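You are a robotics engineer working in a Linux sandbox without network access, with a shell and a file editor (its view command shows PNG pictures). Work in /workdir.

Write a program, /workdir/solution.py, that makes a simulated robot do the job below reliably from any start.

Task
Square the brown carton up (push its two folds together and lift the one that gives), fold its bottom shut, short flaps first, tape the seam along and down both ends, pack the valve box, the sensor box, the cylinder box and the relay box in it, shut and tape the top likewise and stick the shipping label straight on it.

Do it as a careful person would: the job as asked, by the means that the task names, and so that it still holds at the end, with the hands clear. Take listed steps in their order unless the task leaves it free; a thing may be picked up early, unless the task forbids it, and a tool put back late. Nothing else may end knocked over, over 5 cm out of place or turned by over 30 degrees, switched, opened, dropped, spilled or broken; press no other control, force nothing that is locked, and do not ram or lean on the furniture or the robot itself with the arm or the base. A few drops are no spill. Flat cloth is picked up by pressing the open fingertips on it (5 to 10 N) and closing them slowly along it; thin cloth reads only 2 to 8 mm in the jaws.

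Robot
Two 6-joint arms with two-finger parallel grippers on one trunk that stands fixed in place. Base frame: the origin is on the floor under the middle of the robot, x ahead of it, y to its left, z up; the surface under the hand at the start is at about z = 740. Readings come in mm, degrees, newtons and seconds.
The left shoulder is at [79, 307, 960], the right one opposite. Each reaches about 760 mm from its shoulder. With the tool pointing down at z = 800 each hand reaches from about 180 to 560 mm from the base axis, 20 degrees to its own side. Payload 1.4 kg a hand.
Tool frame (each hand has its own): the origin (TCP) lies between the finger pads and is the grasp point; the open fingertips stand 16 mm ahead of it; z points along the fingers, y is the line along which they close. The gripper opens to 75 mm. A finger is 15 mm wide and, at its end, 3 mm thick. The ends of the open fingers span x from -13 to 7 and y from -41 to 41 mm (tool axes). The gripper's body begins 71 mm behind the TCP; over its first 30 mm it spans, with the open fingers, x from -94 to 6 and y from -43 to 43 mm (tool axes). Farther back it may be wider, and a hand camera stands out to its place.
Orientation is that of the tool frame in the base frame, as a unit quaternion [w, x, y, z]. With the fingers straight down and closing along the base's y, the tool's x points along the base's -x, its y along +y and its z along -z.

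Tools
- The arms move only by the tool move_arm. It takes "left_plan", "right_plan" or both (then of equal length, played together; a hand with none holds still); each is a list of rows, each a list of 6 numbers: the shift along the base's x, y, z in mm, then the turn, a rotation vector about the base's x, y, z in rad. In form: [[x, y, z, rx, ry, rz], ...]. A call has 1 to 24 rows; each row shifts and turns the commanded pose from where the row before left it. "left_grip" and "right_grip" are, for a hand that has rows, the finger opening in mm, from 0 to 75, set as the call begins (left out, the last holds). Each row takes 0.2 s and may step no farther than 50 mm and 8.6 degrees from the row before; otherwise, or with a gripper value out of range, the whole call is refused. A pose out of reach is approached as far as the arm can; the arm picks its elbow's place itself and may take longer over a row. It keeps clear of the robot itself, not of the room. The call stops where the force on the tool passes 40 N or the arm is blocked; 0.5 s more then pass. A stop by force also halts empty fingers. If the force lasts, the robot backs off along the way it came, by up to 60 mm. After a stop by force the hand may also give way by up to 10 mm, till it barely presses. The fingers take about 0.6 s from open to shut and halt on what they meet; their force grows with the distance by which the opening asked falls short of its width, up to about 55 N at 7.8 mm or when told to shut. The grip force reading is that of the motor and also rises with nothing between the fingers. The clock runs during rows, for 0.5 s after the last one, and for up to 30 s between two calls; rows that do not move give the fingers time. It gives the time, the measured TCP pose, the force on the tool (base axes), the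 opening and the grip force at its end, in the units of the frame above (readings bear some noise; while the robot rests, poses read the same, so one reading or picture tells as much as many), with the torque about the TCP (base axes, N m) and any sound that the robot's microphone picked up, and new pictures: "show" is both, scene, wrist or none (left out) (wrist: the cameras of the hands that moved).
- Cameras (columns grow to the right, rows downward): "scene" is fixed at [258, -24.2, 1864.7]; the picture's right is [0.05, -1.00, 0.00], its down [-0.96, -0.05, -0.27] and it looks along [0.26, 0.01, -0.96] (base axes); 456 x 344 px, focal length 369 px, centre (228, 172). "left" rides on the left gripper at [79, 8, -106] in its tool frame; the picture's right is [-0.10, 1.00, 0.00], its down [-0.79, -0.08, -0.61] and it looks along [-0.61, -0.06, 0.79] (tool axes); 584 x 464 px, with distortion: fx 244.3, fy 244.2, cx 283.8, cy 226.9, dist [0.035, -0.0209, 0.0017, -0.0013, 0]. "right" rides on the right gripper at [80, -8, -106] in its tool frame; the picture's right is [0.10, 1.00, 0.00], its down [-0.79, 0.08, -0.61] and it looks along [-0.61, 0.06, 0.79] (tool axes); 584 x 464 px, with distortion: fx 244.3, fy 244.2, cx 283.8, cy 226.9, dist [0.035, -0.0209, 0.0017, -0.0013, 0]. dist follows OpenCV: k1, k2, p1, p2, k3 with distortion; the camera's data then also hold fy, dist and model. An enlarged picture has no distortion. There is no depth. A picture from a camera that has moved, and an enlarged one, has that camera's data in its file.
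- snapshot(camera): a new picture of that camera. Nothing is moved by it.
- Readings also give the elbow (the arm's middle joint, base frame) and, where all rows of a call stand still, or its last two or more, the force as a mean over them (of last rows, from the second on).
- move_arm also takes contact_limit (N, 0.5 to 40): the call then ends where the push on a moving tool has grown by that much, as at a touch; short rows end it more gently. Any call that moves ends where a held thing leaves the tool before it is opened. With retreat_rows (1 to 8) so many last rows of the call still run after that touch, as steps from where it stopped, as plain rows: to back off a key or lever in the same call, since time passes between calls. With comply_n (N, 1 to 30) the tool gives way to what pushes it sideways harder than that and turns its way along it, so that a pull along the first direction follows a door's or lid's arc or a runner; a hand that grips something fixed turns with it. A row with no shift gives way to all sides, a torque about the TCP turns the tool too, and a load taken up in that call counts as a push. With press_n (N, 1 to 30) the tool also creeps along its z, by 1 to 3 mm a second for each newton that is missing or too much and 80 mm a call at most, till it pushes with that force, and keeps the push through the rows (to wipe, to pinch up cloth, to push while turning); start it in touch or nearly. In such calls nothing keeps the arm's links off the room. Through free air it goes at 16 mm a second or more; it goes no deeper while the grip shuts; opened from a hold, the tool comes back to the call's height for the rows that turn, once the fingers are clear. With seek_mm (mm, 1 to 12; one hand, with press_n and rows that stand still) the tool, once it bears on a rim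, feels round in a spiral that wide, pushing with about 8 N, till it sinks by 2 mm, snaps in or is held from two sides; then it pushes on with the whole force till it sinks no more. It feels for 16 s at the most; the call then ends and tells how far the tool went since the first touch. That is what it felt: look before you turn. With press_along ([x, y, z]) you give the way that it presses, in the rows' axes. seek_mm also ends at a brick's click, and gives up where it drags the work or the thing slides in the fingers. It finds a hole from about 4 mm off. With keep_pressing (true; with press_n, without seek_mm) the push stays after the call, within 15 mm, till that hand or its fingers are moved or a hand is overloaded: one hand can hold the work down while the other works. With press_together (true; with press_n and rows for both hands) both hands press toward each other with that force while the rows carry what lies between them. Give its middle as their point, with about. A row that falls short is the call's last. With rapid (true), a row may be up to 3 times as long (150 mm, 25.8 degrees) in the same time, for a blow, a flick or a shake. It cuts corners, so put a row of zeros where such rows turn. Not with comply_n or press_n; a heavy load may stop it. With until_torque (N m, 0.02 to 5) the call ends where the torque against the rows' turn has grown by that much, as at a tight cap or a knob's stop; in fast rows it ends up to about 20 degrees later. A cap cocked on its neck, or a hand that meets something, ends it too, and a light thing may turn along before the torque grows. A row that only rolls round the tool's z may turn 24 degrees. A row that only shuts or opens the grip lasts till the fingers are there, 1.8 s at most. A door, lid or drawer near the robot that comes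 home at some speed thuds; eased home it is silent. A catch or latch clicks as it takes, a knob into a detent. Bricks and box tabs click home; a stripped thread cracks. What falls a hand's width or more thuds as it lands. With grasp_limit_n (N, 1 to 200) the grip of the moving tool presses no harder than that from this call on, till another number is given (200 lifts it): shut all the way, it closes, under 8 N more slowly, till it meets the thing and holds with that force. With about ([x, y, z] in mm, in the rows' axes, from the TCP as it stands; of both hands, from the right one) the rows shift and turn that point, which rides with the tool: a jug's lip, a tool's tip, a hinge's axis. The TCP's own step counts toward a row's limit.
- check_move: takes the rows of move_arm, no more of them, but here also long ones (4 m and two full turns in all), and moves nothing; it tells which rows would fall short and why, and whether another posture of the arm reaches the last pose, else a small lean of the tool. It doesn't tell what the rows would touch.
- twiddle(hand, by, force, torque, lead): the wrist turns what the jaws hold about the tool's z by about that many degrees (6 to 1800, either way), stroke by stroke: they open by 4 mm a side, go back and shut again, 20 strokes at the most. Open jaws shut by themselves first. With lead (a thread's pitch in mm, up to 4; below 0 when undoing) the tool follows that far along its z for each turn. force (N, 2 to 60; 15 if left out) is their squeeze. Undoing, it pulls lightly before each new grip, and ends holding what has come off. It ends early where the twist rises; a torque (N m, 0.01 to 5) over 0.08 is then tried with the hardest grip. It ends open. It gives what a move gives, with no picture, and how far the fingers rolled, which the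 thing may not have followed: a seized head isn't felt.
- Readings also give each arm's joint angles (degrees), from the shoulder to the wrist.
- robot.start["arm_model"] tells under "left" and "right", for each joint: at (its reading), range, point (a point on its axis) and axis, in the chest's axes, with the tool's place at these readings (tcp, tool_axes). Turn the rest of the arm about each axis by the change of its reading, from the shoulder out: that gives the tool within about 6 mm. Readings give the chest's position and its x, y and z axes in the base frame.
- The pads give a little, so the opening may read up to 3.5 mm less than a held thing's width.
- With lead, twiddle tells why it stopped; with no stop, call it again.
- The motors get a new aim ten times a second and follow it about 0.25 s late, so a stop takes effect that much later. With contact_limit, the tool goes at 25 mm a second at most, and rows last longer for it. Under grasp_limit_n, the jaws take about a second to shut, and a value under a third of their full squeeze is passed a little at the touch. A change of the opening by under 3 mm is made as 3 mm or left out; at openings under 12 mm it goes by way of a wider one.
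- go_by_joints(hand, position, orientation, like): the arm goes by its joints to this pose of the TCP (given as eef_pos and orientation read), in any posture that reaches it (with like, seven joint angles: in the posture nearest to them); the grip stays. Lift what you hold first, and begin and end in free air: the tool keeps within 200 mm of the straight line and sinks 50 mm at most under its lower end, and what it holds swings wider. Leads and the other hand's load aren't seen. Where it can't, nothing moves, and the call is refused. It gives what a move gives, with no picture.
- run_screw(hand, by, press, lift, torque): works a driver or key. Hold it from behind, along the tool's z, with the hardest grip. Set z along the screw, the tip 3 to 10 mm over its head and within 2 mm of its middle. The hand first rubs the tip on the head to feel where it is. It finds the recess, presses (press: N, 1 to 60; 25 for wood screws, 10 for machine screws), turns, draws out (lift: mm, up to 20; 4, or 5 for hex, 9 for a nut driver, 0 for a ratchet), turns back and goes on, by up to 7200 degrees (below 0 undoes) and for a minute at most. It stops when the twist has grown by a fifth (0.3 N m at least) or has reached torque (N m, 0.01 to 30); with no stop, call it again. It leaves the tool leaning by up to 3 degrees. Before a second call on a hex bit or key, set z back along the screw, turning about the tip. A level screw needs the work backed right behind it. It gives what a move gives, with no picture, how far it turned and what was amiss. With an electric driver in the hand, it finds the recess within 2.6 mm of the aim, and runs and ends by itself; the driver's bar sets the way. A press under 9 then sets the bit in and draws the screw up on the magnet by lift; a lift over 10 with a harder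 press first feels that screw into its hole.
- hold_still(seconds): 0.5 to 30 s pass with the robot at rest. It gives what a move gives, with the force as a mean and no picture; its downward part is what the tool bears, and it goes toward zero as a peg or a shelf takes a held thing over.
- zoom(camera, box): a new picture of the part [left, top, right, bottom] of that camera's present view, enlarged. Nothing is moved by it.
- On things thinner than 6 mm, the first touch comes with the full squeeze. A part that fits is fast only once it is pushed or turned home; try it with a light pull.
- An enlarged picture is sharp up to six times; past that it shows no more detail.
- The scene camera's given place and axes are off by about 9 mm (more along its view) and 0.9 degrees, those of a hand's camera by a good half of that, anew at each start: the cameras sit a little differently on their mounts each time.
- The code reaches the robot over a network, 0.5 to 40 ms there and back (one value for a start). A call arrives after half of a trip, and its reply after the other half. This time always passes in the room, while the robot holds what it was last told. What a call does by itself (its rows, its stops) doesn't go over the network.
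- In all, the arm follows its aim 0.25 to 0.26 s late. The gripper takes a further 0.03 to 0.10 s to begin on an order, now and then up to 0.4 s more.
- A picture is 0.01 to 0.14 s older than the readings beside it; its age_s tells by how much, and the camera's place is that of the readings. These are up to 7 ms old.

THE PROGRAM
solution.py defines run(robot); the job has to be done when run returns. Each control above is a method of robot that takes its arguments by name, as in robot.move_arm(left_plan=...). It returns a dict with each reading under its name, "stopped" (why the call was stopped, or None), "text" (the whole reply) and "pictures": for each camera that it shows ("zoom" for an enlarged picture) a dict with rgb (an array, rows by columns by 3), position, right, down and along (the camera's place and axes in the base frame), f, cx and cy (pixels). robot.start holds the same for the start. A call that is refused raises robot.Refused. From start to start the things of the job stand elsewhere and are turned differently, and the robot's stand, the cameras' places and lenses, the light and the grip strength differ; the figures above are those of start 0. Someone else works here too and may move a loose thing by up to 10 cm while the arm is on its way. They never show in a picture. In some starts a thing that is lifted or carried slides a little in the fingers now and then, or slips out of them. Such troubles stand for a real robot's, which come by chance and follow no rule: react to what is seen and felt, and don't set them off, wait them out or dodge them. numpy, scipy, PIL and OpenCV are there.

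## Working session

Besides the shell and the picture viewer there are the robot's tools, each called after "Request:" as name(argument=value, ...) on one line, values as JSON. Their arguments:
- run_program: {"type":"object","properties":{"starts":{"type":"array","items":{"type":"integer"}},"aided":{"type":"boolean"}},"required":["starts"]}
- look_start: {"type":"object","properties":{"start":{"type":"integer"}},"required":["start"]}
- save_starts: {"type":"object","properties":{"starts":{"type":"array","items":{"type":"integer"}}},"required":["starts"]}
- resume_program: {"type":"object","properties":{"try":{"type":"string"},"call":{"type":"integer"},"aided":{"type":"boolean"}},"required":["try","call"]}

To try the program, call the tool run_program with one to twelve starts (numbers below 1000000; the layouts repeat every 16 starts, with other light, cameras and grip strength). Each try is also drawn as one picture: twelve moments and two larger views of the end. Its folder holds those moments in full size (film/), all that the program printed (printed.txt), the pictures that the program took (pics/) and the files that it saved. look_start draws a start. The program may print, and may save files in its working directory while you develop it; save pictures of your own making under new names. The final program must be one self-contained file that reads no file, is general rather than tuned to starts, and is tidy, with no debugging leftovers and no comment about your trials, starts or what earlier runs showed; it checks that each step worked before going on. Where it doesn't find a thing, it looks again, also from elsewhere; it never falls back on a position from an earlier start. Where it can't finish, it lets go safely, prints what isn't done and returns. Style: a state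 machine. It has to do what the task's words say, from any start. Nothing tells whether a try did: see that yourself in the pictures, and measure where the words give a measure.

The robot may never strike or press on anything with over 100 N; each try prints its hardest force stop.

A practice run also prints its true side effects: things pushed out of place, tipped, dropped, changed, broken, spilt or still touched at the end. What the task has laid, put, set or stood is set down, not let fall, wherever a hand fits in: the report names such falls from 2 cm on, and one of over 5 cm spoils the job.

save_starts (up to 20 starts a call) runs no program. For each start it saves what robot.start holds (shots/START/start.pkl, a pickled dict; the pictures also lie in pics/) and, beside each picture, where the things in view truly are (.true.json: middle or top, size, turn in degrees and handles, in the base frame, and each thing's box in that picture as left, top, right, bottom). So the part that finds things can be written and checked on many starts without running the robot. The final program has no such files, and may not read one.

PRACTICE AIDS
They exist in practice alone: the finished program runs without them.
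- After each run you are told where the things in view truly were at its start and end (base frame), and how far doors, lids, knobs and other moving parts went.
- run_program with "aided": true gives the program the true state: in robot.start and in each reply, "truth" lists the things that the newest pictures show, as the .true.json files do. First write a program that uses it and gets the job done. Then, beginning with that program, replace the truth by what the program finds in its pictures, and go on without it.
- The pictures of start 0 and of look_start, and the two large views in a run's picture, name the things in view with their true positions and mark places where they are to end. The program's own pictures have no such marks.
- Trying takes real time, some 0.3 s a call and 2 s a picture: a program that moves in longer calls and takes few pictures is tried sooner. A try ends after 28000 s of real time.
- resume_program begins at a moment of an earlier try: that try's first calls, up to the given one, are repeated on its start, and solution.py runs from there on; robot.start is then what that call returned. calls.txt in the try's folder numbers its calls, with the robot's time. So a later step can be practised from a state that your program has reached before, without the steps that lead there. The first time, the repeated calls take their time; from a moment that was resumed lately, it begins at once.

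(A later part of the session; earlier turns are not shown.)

```bash
cd /workdir; grep -c stick_label v/dry.txt; grep '!!' v/dry.txt; ./lg 059_start1 36 | cut -c1-170 ; echo; ./lg 059_start3 0 22 | grep -e look -e ' slide t.*lag' | cut -c1-150; echo; ./lg 059_start9 84 | grep -v -e settle -e ' park ' -e back_off| cut -c1-190 | head -48
```

```text
16
 [36] settle t57 L lag[3 -3 5] F[0 0 0] g0.0 R lag[-1 -2 -1] F[0 0 -1] g0.0 
 [37] feel_for_folds t58 L lag[7 -5 1] F[0 0 -4] g0.0 R lag[5 -3 2] F[0 0 -3] g0.0 
 [38] feel_for_folds t59 R lag[7 -1 3] F[1 0 1] g0.0 
 [39] feel_for_folds t60 L lag[0 1 -2] F[0 -3 -5] g0.0 R lag[8 0 4] F[0 4 2] g0.0 | (462,-237,746) y94 roll90 sq2 
 [41] square t68 L lag[8 -3 9] F[0 -3 1] g0.0 R lag[8 -7 3] F[1 2 0] g0.0 | (453,-149,821) y97 roll90 sq96 
 [43] !move_arm: stopped in row 7 (right hand): the force on the tool passed its limit at 40 N (the readings are from after the stop); the commanded pose is now the measu
 [43] square t76 L lag[0 0 0] F[0 0 0] g0.0 R lag[0 0 0] F[0 0 0] g0.0 | (456,-49,797) y93 roll90 sq134 
!! square: the arm was stopped (stopped in row 7 (right hand): the force on the tool passed its limit at 40 N (the readings are from after the stop); the commanded pose i
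 [44] back_off t77 L lag[3 0 3] F[0 0 1] g0.0 | (456,-50,798) y93 roll90 sq133 
 [45] back_off t79 R lag[4 3 5] F[0 0 0] g0.0 | (453,-71,818) y91 roll90 sq98 
 [46] park t82 L lag[1 0 -1] F[0 0 0] g0.0 R lag[-1 1 2] F[0 0 1] g0.0 | (454,-85,818) y91 roll90 sq87 
 refuted carton 35/355
 search carton 0.48 (504,-70,746) y179 roll90 sq2 
 [47] look cpu0.9 carton (503,-69,746) y180 roll90 sq2 err [49.7 16.4 -72.3] [0.2 -0.2 89.3] 240/354; tape gun (566,-600,769) y9 err ? 187/187; valve box (457,204,758) y3
== [47] square t82 wall65 pics13
!! square: no clear way to square the carton
 [48] park t83 L lag[-1 1 0] F[0 0 -1] g0.0 R lag[-1 0 0] F[0 0 0] g0.0 
 [49] look cpu0.2 carton (503,-68,746) y180 roll90 sq2 err [49.7 16.5 -72.3] [0.2 -0.2 89.3] 240/355; tape gun (566,-600,769) y9 err ? 187/187; valve box (457,205,758) y4
== [49] square t83 wall67 pics14
== [49] end t83 wall67 pics14

 [2] look cpu2.9 carton (345,-156,746) y120 roll90 sq2 err [-5 2.2 0.2] [0.3 -0.2 -0.1] 752/752; feeder (596,117,777) y-3 err ? 168/179; valve box (43
 [3] look cpu0.4 tape gun (412,-495,769) y10 err [-7 1.3 0] [0 0 -0.4] 182/185;
 [6] look r cpu0.2 carton (346,-157,746) y120 roll90 sq2 err [-4.4 1.2 -0.5] [0 0.1 -0.3] 252/252;
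 [8] slide t22 R lag[-1 1 0] F[0 0 0] g75.0 | (411,-183,746) y110 roll90 sq2 
 [10] look cpu0.1 carton (407,-183,746) y109 roll90 sq2 err [-4 0.6 -0.1] [0.2 -0.1 -0.5] 367/367;
 [13] look r cpu0.3 carton (407,-183,746) y109 roll90 sq2 err [-3.9 0.6 -0.6] [0.1 0 -0.4] 258/258;
 [14] slide t33 R lag[-2 3 0] F[0 0 1] g75.0 | (415,-189,746) y105 roll90 sq2 
 [16] look cpu0.2 carton (412,-189,746) y104 roll90 sq2 err [-3.4 0.2 -0.1] [0.2 -0.1 -0.6] 364/364;
 [19] look r cpu0.3 carton (411,-188,746) y104 roll90 sq2 err [-3.8 0.9 -0.4] [0 0.1 -0.4] 257/257;
 [20] slide t44 R lag[-2 2 1] F[0 0 0] g75.0 | (416,-190,746) y104 roll90 sq2 
 [22] look cpu0.1 carton (412,-190,746) y103 roll90 sq2 err [-4.1 0.2 -0.4] [0.2 0.2 -0.5] 361/362;

 [84] crease t145 R lag[-2 5 -9] F[0 1 -4] g66.0 | (439,-117,866) y115 roll-180 sq87 lb126 rb61
 [85] grip t146 R lag[-1 4 -9] F[0 1 -4] g6.2 | (444,-122,867) y116 roll-180 sq89 lb172 rb61
 [86] grip t148 R lag[-1 4 -8] F[0 1 -4] g59.6 | (441,-118,866) y115 roll180 sq87 lb130 rb60
 [87] crease t149 R lag[1 1 -1] F[0 0 -1] g59.6 | (441,-117,866) y115 roll-180 sq87 lb114 rb60
== [87] crease t149 wall120 pics24
 [88] approach t151 R lag[3 1 -1] F[0 0 0] g65.5 
 [90] look r cpu0.3 carton (439,-120,867) y115 roll-180 sq87 lb93 rb58 fb-2 bb-2 err [-2.2 -2.5 0.7] [0.3 0.1 0.2] 397/426;
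 [92] crease t155 R lag[1 -5 -10] F[1 -1 -5] g65.8 | (441,-117,866) y115 roll180 sq88 lb91 rb125
 [93] grip t156 R lag[-1 -1 -8] F[1 0 -4] g6.2 | (436,-117,866) y118 roll180 sq87 lb91 rb172
 [94] crease t157 R lag[3 -8 -8] F[1 -1 -4] g6.2 | (426,-118,867) y122 roll180 sq88 lb91 rb172 ft2
 [95] grip t158 R lag[3 -5 -6] F[1 -1 -3] g60.5 | (428,-123,866) y123 roll-180 sq88 lb90 rb133
 [96] crease t160 R lag[-2 1 0] F[0 0 0] g60.3 | (429,-129,866) y124 roll-180 sq88 lb90 rb94
== [96] crease t160 wall128 pics26
== [96] fold_long_flaps t160 wall128 pics26
 [97] approach t164 L lag[-1 0 -5] F[0 0 0] g0.0 R lag[1 1 0] F[1 2 -2] g0.0 
 [100] look lr cpu0.4 carton (427,-131,867) y124 roll180 sq87 lb91 rb89 err [-1.5 -1.7 0.4] [0.1 0 0] 395/410;
 [102] fold_long_flaps t170 L lag[-29 -23 -13] F[0 -8 -13] g0.0 R lag[3 2 4] F[0 0 -7] g0.0 | (412,-139,866) y126 roll179 sq88 lb90 rb94 fb90 bb22 ft12 bt-3
 [103] fold_long_flaps t172 L lag[2 1 5] F[0 0 1] g0.0 R lag[0 -2 0] F[-1 -1 1] g0.0 | (391,-151,866) y130 roll180 sq87 lb90 rb94 fb43 bb8 ft2
== [103] fetch_gun t172 wall138 pics29
 [104] approach t176 L lag[0 1 0] F[0 1 -2] g0.0 R lag[0 0 0] F[0 0 0] g55.7 | (395,-175,866) y134 roll-180 sq88 lb91 rb94 fb47 bb50 ft2
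 refuted carton 0/73
 search carton 0.34 None
 [106] look r cpu0.7 tape gun (467,-600,769) y10 err [-1.5 -4.4 0.3] [0 -0.1 0.4] 234/239;
 [108] take t179 R lag[2 -1 -2] F[0 0 -2] g55.7 | (395,-174,866) y134 roll-180 sq88 lb91 rb94 fb50 bb50 ft2
 [109] grip t180 R lag[0 1 -3] F[0 0 -1] g21.9 
 [110] take t182 R lag[0 -1 1] F[0 0 -1] g21.9 roller goal[-462 92 -105] true[-429 113 -111] | (395,-175,866) y134 roll-180 sq88 lb91 rb94 fb47 bb50 ft2
== [110] tape t182 wall146 pics31
 [111] approach t184 L lag[-2 2 -2] F[0 0 0] g60.5 | (396,-179,866) y134 roll180 sq87 lb90 rb94 fb47 bb8
 refuted carton 64/396 tape gun 42/100
 search carton 0.66 (396,-178,867) y139 roll180 sq87 lb91 rb89 fb50 bb50
 [113] look l cpu1.2 carton (394,-181,867) y134 roll180 sq88 lb91 rb89 fb46 bb53 err [-1.3 -2.1 0.7] [-0.2 0 0.3] 292/382;
 [114] approach t187 L lag[-1 0 -2] F[0 0 0] g60.5 
 [116] look l cpu0.3 carton (394,-182,867) y134 roll180 sq88 lb91 rb91 fb46 bb47 ft3 err [-1.6 -3.4 0.9] [-0.3 -0.1 -0.2] 246/393;
 [117] tape t189 L lag[12 -13 30] F[-1 1 -1] g60.5 | (417,-154,866) y125 roll-180 sq87 lb90 rb94 fb48 bb8
 [118] tape t190 L lag[19 -10 12] F[3 -2 -17] g31.1 | (426,-140,867) y131 roll179 sq88 lb94 rb94 fb26 bb8
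 [120] tape t200 R lag[1 3 4] F[1 1 0] g21.9 roller goal[-151 0 -58] true[-163 44 -67] | (426,-140,868) y131 roll179 sq88 lb95 rb94 fb27 bb8
 refuted carton 68/385 feeder 104/193
 search carton 0.52 (432,-142,867) y134 roll180 sq88 lb91 rb91 fb90 bb90 ft3
 search feeder 0.69 (652,6,777) y-8
 [123] look lr cpu1.5 carton (424,-142,867) y129 roll180 sq88 lb91 rb90 fb88 bb95 ft3 err [-1.7 -2 -0.9] [-0.5 0.9 -1.6] 218/347; tape gun (541,-340,989) y122 err [1.3 -2.3 -1.4] [0.4 0.5 0]
 [126] tape t210 R lag[33 10 38] F[-2 -1 1] g21.9 roller goal[-14 0 12] true[3 28 -25] | (422,-147,868) y130 roll179 sq87 lb96 rb96 fb28 bb8 ft4
!! tape: no tape came off the roll
 [127] !move_arm: stopped in row 5 (left hand): the held thing left the tool; the commanded pose is now the measured one
!! tape: the arm was stopped (stopped in row 5 (left hand): the held thing left the tool; the commanded pose is now the measured one)
 [128] grip t213 L lag[0 0 0] F[0 0 0] g44.9 | (400,-148,867) y126 roll180 sq87 lb95 rb95 fb34 bb8 ft3
 [132] set_down t225 L lag[0 0 -1] F[0 0 0] g44.9 R lag[-10 -4 8] F[-2 4 -12] g21.4 roller goal[-444 122 -113] true[-455 25 -146] | (419,-150,866) y120 roll180 sq87 lb91 rb94 fb88 bb95 ft2
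 [133] set_down t227 R lag[-17 5 -50] F[4 4 -20] g21.4 roller goal[-444 122 -160] true[-469 19 -126] 
 [134] let_go t228 R lag[-9 3 5] F[1 4 -15] g41.4 
```

```bash
cd /workdir && wc -l src/*.py && cat src/g_job.py
```

```text
   126 src/a_geometry.py
   216 src/b_arms.py
   274 src/c_things.py
   201 src/d_room.py
   343 src/e_strokes.py
   390 src/f_eyes.py
   539 src/g_job.py
  2089 total
from f_eyes import *
# ---------------------------------------------------------------- the job

PARKED = {"left": frame(vec(270, 400, 975), -UP, x=vec(-0.6, 0.8, 0)), "right": frame(vec(130, -600, 975), -UP, x=-AHEAD)}
LOOKOUTS = [(hand, frame(vec(400, y, 1000), toward(-UP, AHEAD, 25), x=-AHEAD)) for hand, y in (("right", -620), ("left", 200), ("right", -220))]
LOOSE = ("carton", *BOXES)
STEPS = ["carton squared", "bottom shut", "bottom taped", "boxes packed", "top shut", "top taped", "tape gun put back", "label stuck on"]


def spots_around(x, y, yaw, xs, ys, yaws, height=0.0, per_degree=2.0):
    """Poses on a grid over the table, each led by its cost, the nearest to the one wished for first."""
    grid = sorted((np.hypot(a - x, b - y) + per_degree * abs(wrap(c - yaw, 360)), a, b, c) for a in xs for b in ys for c in yaws)
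    return ((cost / 10, pose(vec(a, b, TABLE + height), rz(rad(c)))) for cost, a, b, c in grid)


def spots_near(T):
    """Poses that still count as that place, each led by its cost."""
    return [(abs(turn) / 2 + norm(shift) / 3, shifted(turned(T, rad(turn) * UP, T[:3, 3]), shift))
            for turn in (0, 7, -7, 14, -14, 19) for shift in (ZERO, vec(-14, 10, 0), vec(-24, 16, 0))]


def first_spot(spots, good, purpose):
    spot = next((T for _, T in spots if good(T)), None)
    require(spot is not None, f"no room to {purpose}")
    return spot


class Skills:
    """What the states of the job share: getting to things, looking at them, taking them and setting them down."""

    def __init__(self, arms, world, eyes):
        self.arms, self.world, self.eyes = arms, world, eyes
        self.mover = Mover(arms, world)
        self.carton, self.gun, self.label = world.carton, world.gun, world.label
        self.taken_from, self.chosen = {}, None

    def go(self, goals, grip=None):
        """Takes these hands to their goals, and an idle one out of the way."""
        idle = {h: T for h, T in PARKED.items() if not self.world.held(h) and not self.arms.goal[h].force.any()}
        self.mover.travel({**idle, **goals}, grip)

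    def park(self):
        self.go({})

    def find(self, *things):
        """Looks for the things with the hands out of the way, then with the hands' cameras from elsewhere."""
        self.park()
        missing = self.eyes.look(things, everywhere=True)
        for hand, T in LOOKOUTS:
            if missing and self.mover.slack({hand: [Push(T)]}, Room(self.world.blocks()), {hand: 75}) > 10:
                self.go({hand: T}, {hand: 75})
                missing = self.eyes.look(missing, [hand], everywhere=True)
        require(not missing, "cannot find the " + " and the ".join(thing.name for thing in missing))

    def approach(self, build, thing, *more, also=(), rest=()):
        """Brings the hands to the start of a stroke on a thing, looks at it from there and gives the stroke's ways."""
        for _ in range(3):
            stroke = build(thing, *more)
            option = self.mover.choose(stroke, rest)
            starts = {h: way[0].pose for h, way in stroke.ways(option).items()}
            self.go(starts, {h: stroke.grip[h] for h in starts if h in stroke.grip})
            require(not self.eyes.look([thing, *also], starts), f"the {thing.name} is not where it was")
            stroke = build(thing, *more)
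            ways = stroke.ways(option)
            room = Room(self.world.blocks(), stroke.touch, stroke.ignore)
            if all(span(starts[h], ways[h][0].pose, 25, 12) < 1 for h in ways) and self.mover.slack(ways, room, stroke.grip, rest) > -6:
                self.arms.settle(piece(ways, 0, 1))
                self.chosen = option
                return ways
        raise Trouble(f"cannot get ready to {stroke.what}")

    def best_taking(self, thing, offers, need=5.0):
        """The widest spare opening with which the thing can be taken; None if it cannot."""
        return next((spare for spare in (32, 22, 14) if self.mover.can(taking(thing, offers, spare), need)), None)

    def handy(self, thing, offers):
        """Whether the thing can be taken there easily, with the jaws square to it."""
        return self.mover.can(taking(thing, offers)._replace(options=[(*offer, 0, 0) for offer in offers]), 16)

    def take(self, thing, offers):
        ways = self.approach(taking, thing, offers, self.best_taking(thing, offers) or 14)
        hand, grip = self.chosen[:2]
        self.arms.move(piece(ways, 1, 3), mm=18)
        width = self.arms.grip(hand, 0, thing.squeeze)
        require(abs(width + 1.5 - thing.width) < 6, f"the grip missed the {thing.name}")
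        self.hold(hand, thing, inv(grip))
        self.taken_from[hand] = self.arms.aim(hand)
        self.arms.move(piece(ways, 3), mm=18)

    def hold(self, hand, thing, grasp):
        thing.hand, thing.grasp = hand, grasp
        self.arms.weight[hand] = (thing.weight, apply(grasp, thing.balance))

    def let_go(self, thing, spare):
        hand, thing.hand = thing.hand, None
        thing.T = self.arms.now(hand) @ thing.grasp
        self.arms.weight[hand] = (0.0, ZERO)
        self.arms.play({hand: [self.arms.aim(hand)] * 2}, {hand: min(self.arms.opening(hand) + spare, 75)})

    def set_down(self, thing, spots):
        hand = thing.hand
        stroke = setting_down(thing, hand, inv(thing.grasp), spots)
        spot, = self.mover.choose(stroke)
        above, down, off = stroke.ways([spot])[hand]
        self.go({hand: above.pose})
        self.arms.move({hand: [down, Push(down.pose, -(thing.weight + 1) * UP, self.arms.weight[hand][1])]}, mm=14)
        self.let_go(thing, 20)
        thing.T = spot
        self.arms.move({hand: off}, mm=22)

    def free_spots(self, thing, spots, zone=(), margin=18.0):
        """Those of the spots that lie on the table, clear of the other things and of the zone."""
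        room, shape = Room(self.world.blocks() + list(zone), ignore=(thing.name, "table")), thing.balls()
        for cost, T in spots:
            balls = moved_balls(T, shape)
            if T[0, 3] > self.world.near + 45 and T[1, 3] < self.world.left - 45 and room.gap(balls) > margin:
                yield cost, T

    def round_trips(self, thing, offers, spots):
        """Those of the (cost, hand, grip) that can both take the thing and set it down at one of the spots."""
        return [(cost, hand, grip) for cost, hand, grip in offers if self.mover.can(taking(thing, [(0, hand, grip)], 14), -4)
                and self.mover.can(setting_down(thing, hand, grip, spots), 8)]

    def relocate(self, thing, spots, hands=tuple(SIDE)):
        spots = list(itertools.islice(spots, 70))
        self.take(thing, self.round_trips(thing, [(cost, hand, grip) for hand in hands for cost, grip in grips(thing)], spots))
        self.set_down(thing, spots)

    def back_off(self):
        """After a mishap: frees the hands, setting down what they hold where it came from."""
        for hand in SIDE:
            thing = self.world.held(hand)
            if thing and self.arms.opening(hand) < thing.width / 2:
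                self.let_go(thing, 30)
                thing = None
            self.arms.ease(hand)
            here = self.arms.aim(hand)
            if not thing and 1 < self.arms.opening(hand) < 30:
                self.arms.grip(hand, 45)
            for rise, back in ((60, 30), (30, 30), (30, 0), (0, 30)):
                T = shifted(here, rise * UP - back * here[:3, 2])
                if ik(hand, T)[1] > 0 and span(here, PARKED[hand], 60, 30) > 1:
                    self.arms.move({hand: T}, mm=20)
                    break
        for hand in SIDE:
            thing = self.world.held(hand)
            if thing and thing is not self.label:
                self.set_down(thing, [(0, self.taken_from[hand] @ thing.grasp)])


class Job(Skills):
    """The state machine: each state is a method that does one step, checks it and returns the next state."""

    def __init__(self, arms, world, eyes):
        super().__init__(arms, world, eyes)
        self.state, self.end = self.survey, BOTTOM
        self.visits, self.mishaps = Counter(), Counter()
        self.done, self.packed, self.creased = set(), [], set()
        self.gun_home = self.gun_spots = self.spot = self.packing_spot = self.open_spot = self.flat_spot = None

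    def run(self):
        shaken = False
        while self.state:
            step = (self.state.__name__, self.end, len(self.packed))
            self.visits[step] += 1
            try:
                if shaken:
                    self.recover()
                    shaken = False
                if self.visits[step] > 10 or self.mishaps[step] > 4:
                    break
                self.state = self.state()
            except (Trouble, self.arms.robot.Refused) as trouble:
                print(f"{step[0]}: {trouble}")
                self.mishaps[step] += 1
                shaken = True
                if self.mishaps[step] > 6:
                    break
        missing = [step for step in STEPS if step not in self.done]
        print("not done: " + ", ".join(missing) if missing else "all done")

    def recover(self):
        self.back_off()
        self.park()
        for hand in SIDE:
            self.arms.start_afresh(hand)
        self.eyes.look([t for t in (self.carton, self.gun, *self.world.boxes) if t not in self.packed], everywhere=True)

    # ---- getting ready

    def survey(self):
        self.find(self.carton, self.world.feeder, *self.world.boxes)
        require(self.eyes.find_table(), "cannot find the back of the table")
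        self.find(self.gun)
        self.gun_home = self.gun.T
        spots = spots_around(435, -130, 120, range(400, 500, 15), range(-250, -60, 20), (110, 115, 120, 125))
        self.spot = first_spot(spots, self.good_for_work, "work on the carton")
        spots = spots_around(440, -240, 112, range(400, 500, 15), range(-270, -100, 20), (96, 104, 112, 120))
        self.packing_spot = first_spot(spots, self.good_for_packing, "pack the carton")
        folds = range(330, 540, 15), range(-270, 40, 20), range(76, 125, 8)
        self.open_spot = first_spot(spots_around(450, min(self.world.left - 330, -70), 92, *folds), self.good_for_standing, "stand the carton up")
        self.flat_spot = first_spot(spots_around(*self.open_spot[:2, 3], 92, *folds), self.good_for_squaring, "square the carton")
        return self.make_room

    def on_spot(self, spot, quarters):
        carton = self.carton.opened(90)
        return carton.at(carton.resting(spot[:3, 3], heading(spot[:3, 0]), quarters))

    def clear_of_fixtures(self, carton, margin):
        return Room(self.world.blocks(), ignore=("table", *LOOSE)).gap(moved_balls(carton.T, carton.balls())) > margin

    def good_for_work(self, spot):
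        if spot[0, 3] < self.world.near + 80 or not self.clear_of_fixtures(self.on_spot(spot, 2), 18):
            return False
        grasp = inv(taping_grips(self.gun)[0][2])
        cartons = [self.on_spot(spot, quarters) for quarters in (0, 2)]
        strokes = [stroke for c in cartons for stroke in (taping(c, grasp, UP_AND_OVER + DOWN_THE_END + CUT), folding_long_flaps(c))]
        return all(self.mover.can(stroke, 8, LOOSE) for stroke in strokes)

    def good_for_packing(self, spot):
        carton = self.on_spot(spot, 0)
        strokes = [turning(self.on_spot(self.spot, 3), spot), folding_short_flaps(carton), *(creasing(carton, wall) for wall in SIDE)]
        return spot[0, 3] > self.world.near + 80 and self.clear_of_fixtures(carton, 18) and all(self.mover.can(s, 10, LOOSE) for s in strokes)

    def flat_at(self, fold):
        return self.carton.at(fold @ inv(self.carton.fold()) @ self.carton.T)

    def lies_on_table(self, carton):
        return min(apply(carton.T, vec(s, 0, 0))[0] for s in (-200, 200)) > self.world.near + 25

    def good_for_standing(self, fold):
        flat = self.flat_at(fold)
        stroke = squaring(flat, fold)
        return (self.lies_on_table(flat) and all(self.clear_of_fixtures(flat.opened(degrees), 4) for degrees in (130, 150, OVERBENT))
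                and self.mover.can(stroke._replace(make=lambda *option: piece(stroke.make(*option), AT_GOAL)), 10, LOOSE)
                and self.mover.can(standing(flat.opened(84), self.spot), 2, LOOSE))

    def good_for_squaring(self, fold):
        flat = self.flat_at(fold)
        on_the_way = [self.carton.at(blend(self.carton.T, flat.T, t)) for t in (0.35, 0.7, 1)]
        return (self.lies_on_table(flat) and all(self.clear_of_fixtures(c, -4) for c in on_the_way)
                and self.mover.can(squaring(flat, self.open_spot), 10, LOOSE))

    def zone(self):
        """The blocks over the table that the carton and the hands beside it still need."""
        blocks = [("work", self.spot @ pose(vec(30, 15, 0)), vec(170, 110, 100))]
        if "carton squared" not in self.done:
            blocks += self.mover.swept(squaring(self.flat_at(self.flat_spot), self.open_spot), LOOSE)
            folds = [blend(self.carton.fold(), self.flat_spot, t) for t in (0.3, 0.65, 1)] + [self.open_spot]
            blocks += [block for fold in folds for block in self.flat_at(fold).blocks()] + self.flat_at(self.open_spot).opened(OVERBENT + 5).blocks()
        return blocks

    def box_spots(self, box, zone=()):
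        spots = spots_around(370, 20, 0, range(250, 640, 30), range(-100, 340, 30), range(0, 360, 30), box.half[2], 0)
        return self.free_spots(box, spots, zone)

    def make_room(self):
        zone = Room(self.zone())
        in_the_way = [box for box in self.world.boxes if zone.gap(moved_balls(box.T, box.balls())) < 3]
        if not in_the_way:
            return self.slide
        box = in_the_way[sum(self.mishaps.values()) % len(in_the_way)]
        self.relocate(box, self.box_spots(box, self.zone()))
        return self.make_room

    def slide(self):
        if span(self.carton.fold(), self.flat_spot, 25, 8) < 1:
            stroke = squaring(self.carton, self.open_spot)
            if self.mover.can(stroke, ignore=LOOSE):
                self.flat_spot = self.carton.fold()
                return self.square if self.mover.can(stroke) else self.make_room
        goal = self.flat_at(self.flat_spot).T
        ways = self.approach(sliding, self.carton, goal)
        self.arms.move(piece(ways, 1), mm=14, degrees=3)
        self.carton.T = goal
        self.find(self.carton)
        return self.make_room

    # ---- squaring up

    def square(self):
        arms, carton = self.arms, self.carton
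        if carton.squareness > 55:
            self.done.add("carton squared")
            return self.stand
        ways = self.feel_for_folds(self.approach(squaring, carton, self.open_spot))
        arms.move(piece(ways, 2, AT_GOAL), mm=10, degrees=4)
        apart = norm(arms.tip("left") - arms.tip("right"))
        if apart > 355:
            arms.move({h: [way[2], way[1], way[0]] for h, way in ways.items()}, mm=15)
            raise Trouble("the carton did not give")
        arms.move(piece(ways, AT_GOAL), mm=14, degrees=5)
        opened = self.flat_at(self.open_spot).opened(84)
        carton.T, carton.angles = opened.T, opened.angles
        self.find(carton)
        return self.square

    def feel_for_folds(self, ways):
        """Sets both hands on the table and pushes the carton against the left one; gives the ways, set right by what was felt."""
        arms, along = self.arms, self.carton.T[:3, 0]
        flat = self.carton.squareness < 4
        down = {"left": ways["left"][1], "right": placed(pose(-4 * flat * UP), ways["right"])[1]}
        arms.move({h: [goal, goal._replace(force=-4 * UP * (flat or h == "left"))] for h, goal in down.items()}, mm=10)
        shift = {"left": BESIDE * along - arms.lag("left")}
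        shift["right"] = (shift["left"] @ along) * along + flat * (2 - arms.lag("right")[2]) * UP
        ways = {h: placed(pose(shift[h]), way[:AT_GOAL]) + placed(pose(shift[h] * UP), way[AT_GOAL:]) for h, way in ways.items()}
        arms.move({"right": placed(pose(-BESIDE * along), ways["right"])[1]})
        arms.move(piece(ways, 2, 3), mm=7)
        require(not flat or 360 < (arms.tip("left") - arms.tip("right")) @ along < 398, "the fingers missed the folds")
        return ways

    def stand(self):
        carton = self.carton
        if carton.quarters == 2:
            return self.fold_short_flaps
        require(carton.quarters == 1, "the carton has fallen over")
        ways = self.approach(standing, carton, self.spot)
        self.arms.move(piece(ways, 1, 2), mm=16)
        require(1.5 < self.arms.grip("left", 0) < 6, "the pinch missed the flap")
        self.arms.move(piece(ways, 2, -1), mm=20, degrees=5)
        self.arms.grip("left", 34)
        self.arms.move(piece(ways, -1), mm=18)
        carton.T = carton.resting(self.spot[:3, 3], heading(self.spot[:3, 0]), 2)
        self.find(carton)
        return self.stand

    # ---- shutting an end

    def fold_short_flaps(self):
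        arms, carton = self.arms, self.carton
        ways = self.approach(folding_short_flaps, carton)
        for hand, pressing in (("left", piece(ways, 1, 7)), ("right", piece(ways, 7, -4))):
            arms.move(pressing, mm=10)
            require(arms.lag(hand) @ unit(arms.goal[hand].force) < 16, f"the {hand} flap did not fold")
            carton.set_flaps([hand], self.end, max(carton.flap(hand, self.end), 58))
        arms.move(piece(ways, -4), mm=16)
        carton.angles[0] = rad(89)
        self.eyes.look([carton])
        return self.crease

    def crease(self):
        """A short flap springs back too far for the long ones to pass, unless it is once pinched flat against its wall."""
        arms, carton = self.arms, self.carton
        walls = [wall for wall in SIDE if wall not in self.creased]
        if not walls:
            return self.fold_long_flaps
        wall = walls[0]
        for box in self.packed:
            if in_the_sweep(box, wall) > -3:
                self.nudge(box, -SIDE[wall] * min(in_the_sweep(box, wall) + 10, 32))
                return self.crease
        ways = self.approach(creasing, carton, wall)
        arms.move(piece(ways, 1), mm=12)
        pinched = arms.grip("right", 0)
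        if 4.5 < pinched < 12 and len(walls) == 1:
            goal = self.on_spot(self.spot, carton.quarters).T
            ways = {"right": placed(goal @ inv(carton.T), ways["right"])}
            arms.move(piece(ways, -1), mm=10, degrees=3)
            carton.T = goal
        arms.grip("right", 60)
        arms.move({"right": ways["right"][2::-1]}, mm=22)
        if pinched < 4.5:
            self.state = self.fold_short_flaps
        require(4.5 < pinched < 12, f"the {wall} flap was not pinched flat")
        carton.set_flaps([wall], self.end, 92)
        self.creased.add(wall)
        return self.crease

    def nudge(self, box, distance):
        ways = self.approach(nudging, self.carton, box, distance)
        self.arms.move(piece(ways, 1, 4), mm=20)
        before = self.arms.tip("right")
        self.arms.move(piece(ways, 4, 7), mm=8)
        box.stowed = shifted(box.stowed, ((self.arms.tip("right") - before) @ self.carton.T[:3, 0]) * ALONG)
        self.arms.move(piece(ways, 7), mm=25)
        self.look_inside()

    def fold_long_flaps(self):
        ways = self.approach(folding_long_flaps, self.carton)
        self.arms.move(piece(ways, 1, -2), mm=8)
        short = max(abs(self.arms.lag(h)[2]) for h in SIDE)
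        self.arms.move(piece(ways, -2), mm=14)
        if short > 18:
            self.creased, self.state = set(), self.crease
            raise Trouble("the long flaps did not fold")
        self.carton.set_flaps(("front", "back"), self.end, 50)
        self.done.add("top shut" if self.end == TOP else "bottom shut")
        return self.fetch_gun

    # ---- taping

    def fetch_gun(self):
        gun = self.gun
        self.gun_spots = spots_near(self.gun_home if self.gun_is_home() else gun.T)
        offers = self.round_trips(gun, taping_grips(gun), self.gun_spots)
        if self.best_taking(gun, offers):
            self.take(gun, offers)
            return self.tape
        spots = spots_around(450, -560, 30, range(390, 570, 20), range(int(self.gun_home[1, 3]), -440, 20), (10, 20, 30, 40), gun.p[2] - TABLE)
        free = self.free_spots(gun, spots, self.zone(), 45)
        self.relocate(gun, (spot for spot in free if self.handy(gun.at(spot[1]), taping_grips(gun))), ["right"])
        return self.fetch_gun

    def gun_is_home(self):
        return span(self.gun.T, self.gun_home, 40, 25) < 1

    def roll(self, moments, mm=12):
        self.arms.move(taping(self.carton, self.gun.grasp, moments).ways([0]), mm=mm, degrees=4)
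        return self.arms.heard

    def tape(self):
        arms, carton, gun = self.arms, self.carton, self.gun
        if not gun.hand:
            return self.fetch_gun
        hold = self.approach(holding_shut, carton)["left"]
        arms.move({"left": hold[1]}, mm=12)
        arms.move({"left": hold[2]}, mm=10, grip={"left": 30})
        require(abs(arms.lag("left")[2]) < 14, "the flaps do not shut")
        carton.set_flaps(("front", "back"), self.end, 90)
        self.mover.travel({"right": taping(carton, gun.grasp, UP_AND_OVER).ways([0])["right"][0].pose})
        require(not self.eyes.look([carton, gun], SIDE), "lost sight of the tape gun or the carton")
        arms.settle(taping(carton, gun.grasp, UP_AND_OVER[:1]).ways([0]))
        require("rip" in self.roll(UP_AND_OVER[1:], 9), "no tape came off the roll")
        arms.move({"left": [hold[2].pose, shifted(hold[0].pose, 60 * carton.T[:3, 0])]}, mm=25)
        self.mover.travel({"left": PARKED["left"]})
        self.roll(LEAN_FORWARD)
        self.eyes.look([carton, gun], ["right"])
        self.roll(LEAN_FORWARD + ON_TO_THE_END)
        ahead = taping(carton, gun.grasp, ON_TO_THE_END + DOWN_THE_END[-1:] + CUT + AWAY).ways([0])["right"]
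        steady = self.approach(steadying, carton, also=[gun], rest=[np.vstack([self.mover.balls("right", ik("right", g.pose)[0]) for g in ahead])])
        arms.move(piece(steady, 1), mm=15)
        self.roll(DOWN_THE_END, 7)
        self.roll(CUT + AWAY, 12)
        arms.move({"left": steady["left"][1::-1]}, mm=20)
        self.mover.travel({"left": PARKED["left"]})
        self.roll(OFF, 25)
        return self.put_gun_down

    def put_gun_down(self):
        if self.gun.hand:
            self.set_down(self.gun, self.gun_spots)
        return self.check_tape

    def check_tape(self):
        self.find(self.carton)
        if not self.eyes.taped():
            self.state = self.fetch_gun
            raise Trouble("the seam is not taped")
        self.done.add("top taped" if self.end == TOP else "bottom taped")
        return self.return_gun if self.end == TOP else self.turn_over

    def return_gun(self):
        self.find(self.gun)
        if not self.gun_is_home():
            self.relocate(self.gun, spots_near(self.gun_home), ["right"])
            return self.return_gun
        self.done.add("tape gun put back")
        return self.peel_label

    # ---- packing

    def turn_over(self):
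        carton = self.carton
        if carton.quarters == 0:
            self.end, self.creased = TOP, set()
            return self.pack
        spot = self.packing_spot if carton.quarters == 3 else self.spot
        ways = self.approach(turning, carton, spot)
        self.arms.move(piece(ways, 1, 3), mm=12)
        apart = (self.arms.tip("left") - self.arms.tip("right")) @ carton.T[:3, 0]
        require(abs(apart - 2 * END) < 22, "the hands missed the carton's ends")
        self.arms.move(piece(ways, 3), mm=16, degrees=7.6)
        carton.T = self.on_spot(spot, carton.quarters + 1).T
        require(not self.eyes.look([carton], SIDE), "the carton did not turn")
        return self.turn_over

    def pack(self):
        box = next((box for box in self.world.boxes if box not in self.packed), None)
        if not box:
            self.done.add("boxes packed")
            return self.fold_short_flaps
        offers = packing_grips(box)
        if not self.best_taking(box, offers):
            self.relocate(box, (spot for spot in self.box_spots(box) if self.handy(box.at(spot[1]), offers)))
            return self.pack
        self.take(box, offers)
        ways = self.approach(packing, self.carton, box, also=[box])
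        self.arms.move(piece(ways, 1, 3), mm=22)
        self.arms.move(piece(ways, 3, -3), mm=10)
        require(abs(self.arms.lag("right")[2]) < 14, f"the {box.name} does not go down")
        self.let_go(box, 10)
        box.T, box.stowed = None, inv(self.carton.lid()) @ pose(box.p, rz(box.yaw))
        box.stowed[2, 3] = BERTHS[box.name].floor + box.height
        self.packed.append(box)
        self.arms.move(piece(ways, -3), mm=22)
        self.look_inside()
        return self.pack

    def look_inside(self):
        """Sees where the packed boxes lie; one that shows outside the carton instead is packed again."""
        self.park()
        require(not self.eyes.look([self.carton]), "the carton is not where it was")
        for box in [box for box in self.packed if not self.eyes.find_packed(box)]:
            if self.eyes.look([box], everywhere=True) or norm(box.p - self.carton.p) < 110:
                box.T = None
            else:
                self.packed.remove(box)

    # ---- labelling

    def peel_label(self):
        label, feeder = self.label, self.world.feeder
        if label.hand:
            return self.stick_label
        ways = self.approach(peeling, feeder, self.carton)
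        self.arms.move(piece(ways, 1, 2), mm=10)
        self.arms.grip("left", 0)
        label.T, feeder.loaded = feeder.T @ feeder.offered(), False
        self.hold("left", label, inv(self.arms.now("left")) @ label.T @ turned(pose(), rad(self.chosen[0] + 10) * LEFTWARD, LABEL_PINCH))
        self.arms.move(piece(ways, 2, 4), mm=8)
        return self.stick_label

    def stick_label(self):
        label, arms = self.label, self.arms
        label.T = arms.now("left") @ label.grasp
        ways = self.approach(labelling, self.carton, label, also=[label])
        arms.move(piece(ways, 1, 5), mm=10)
        self.let_go(label, 12)
        arms.move(piece(ways, 5, 7), mm=10)
        arms.move({"right": ways["right"][7:]}, mm=16)
        label.T = self.carton.lid() @ LABEL_PLACE
        self.find(self.carton, label)
        self.done.add("label stuck on")
        return None


def run(robot):
    arms, world = Arms(robot), World()
    Job(arms, world, Eyes(robot, arms, world)).run()
```

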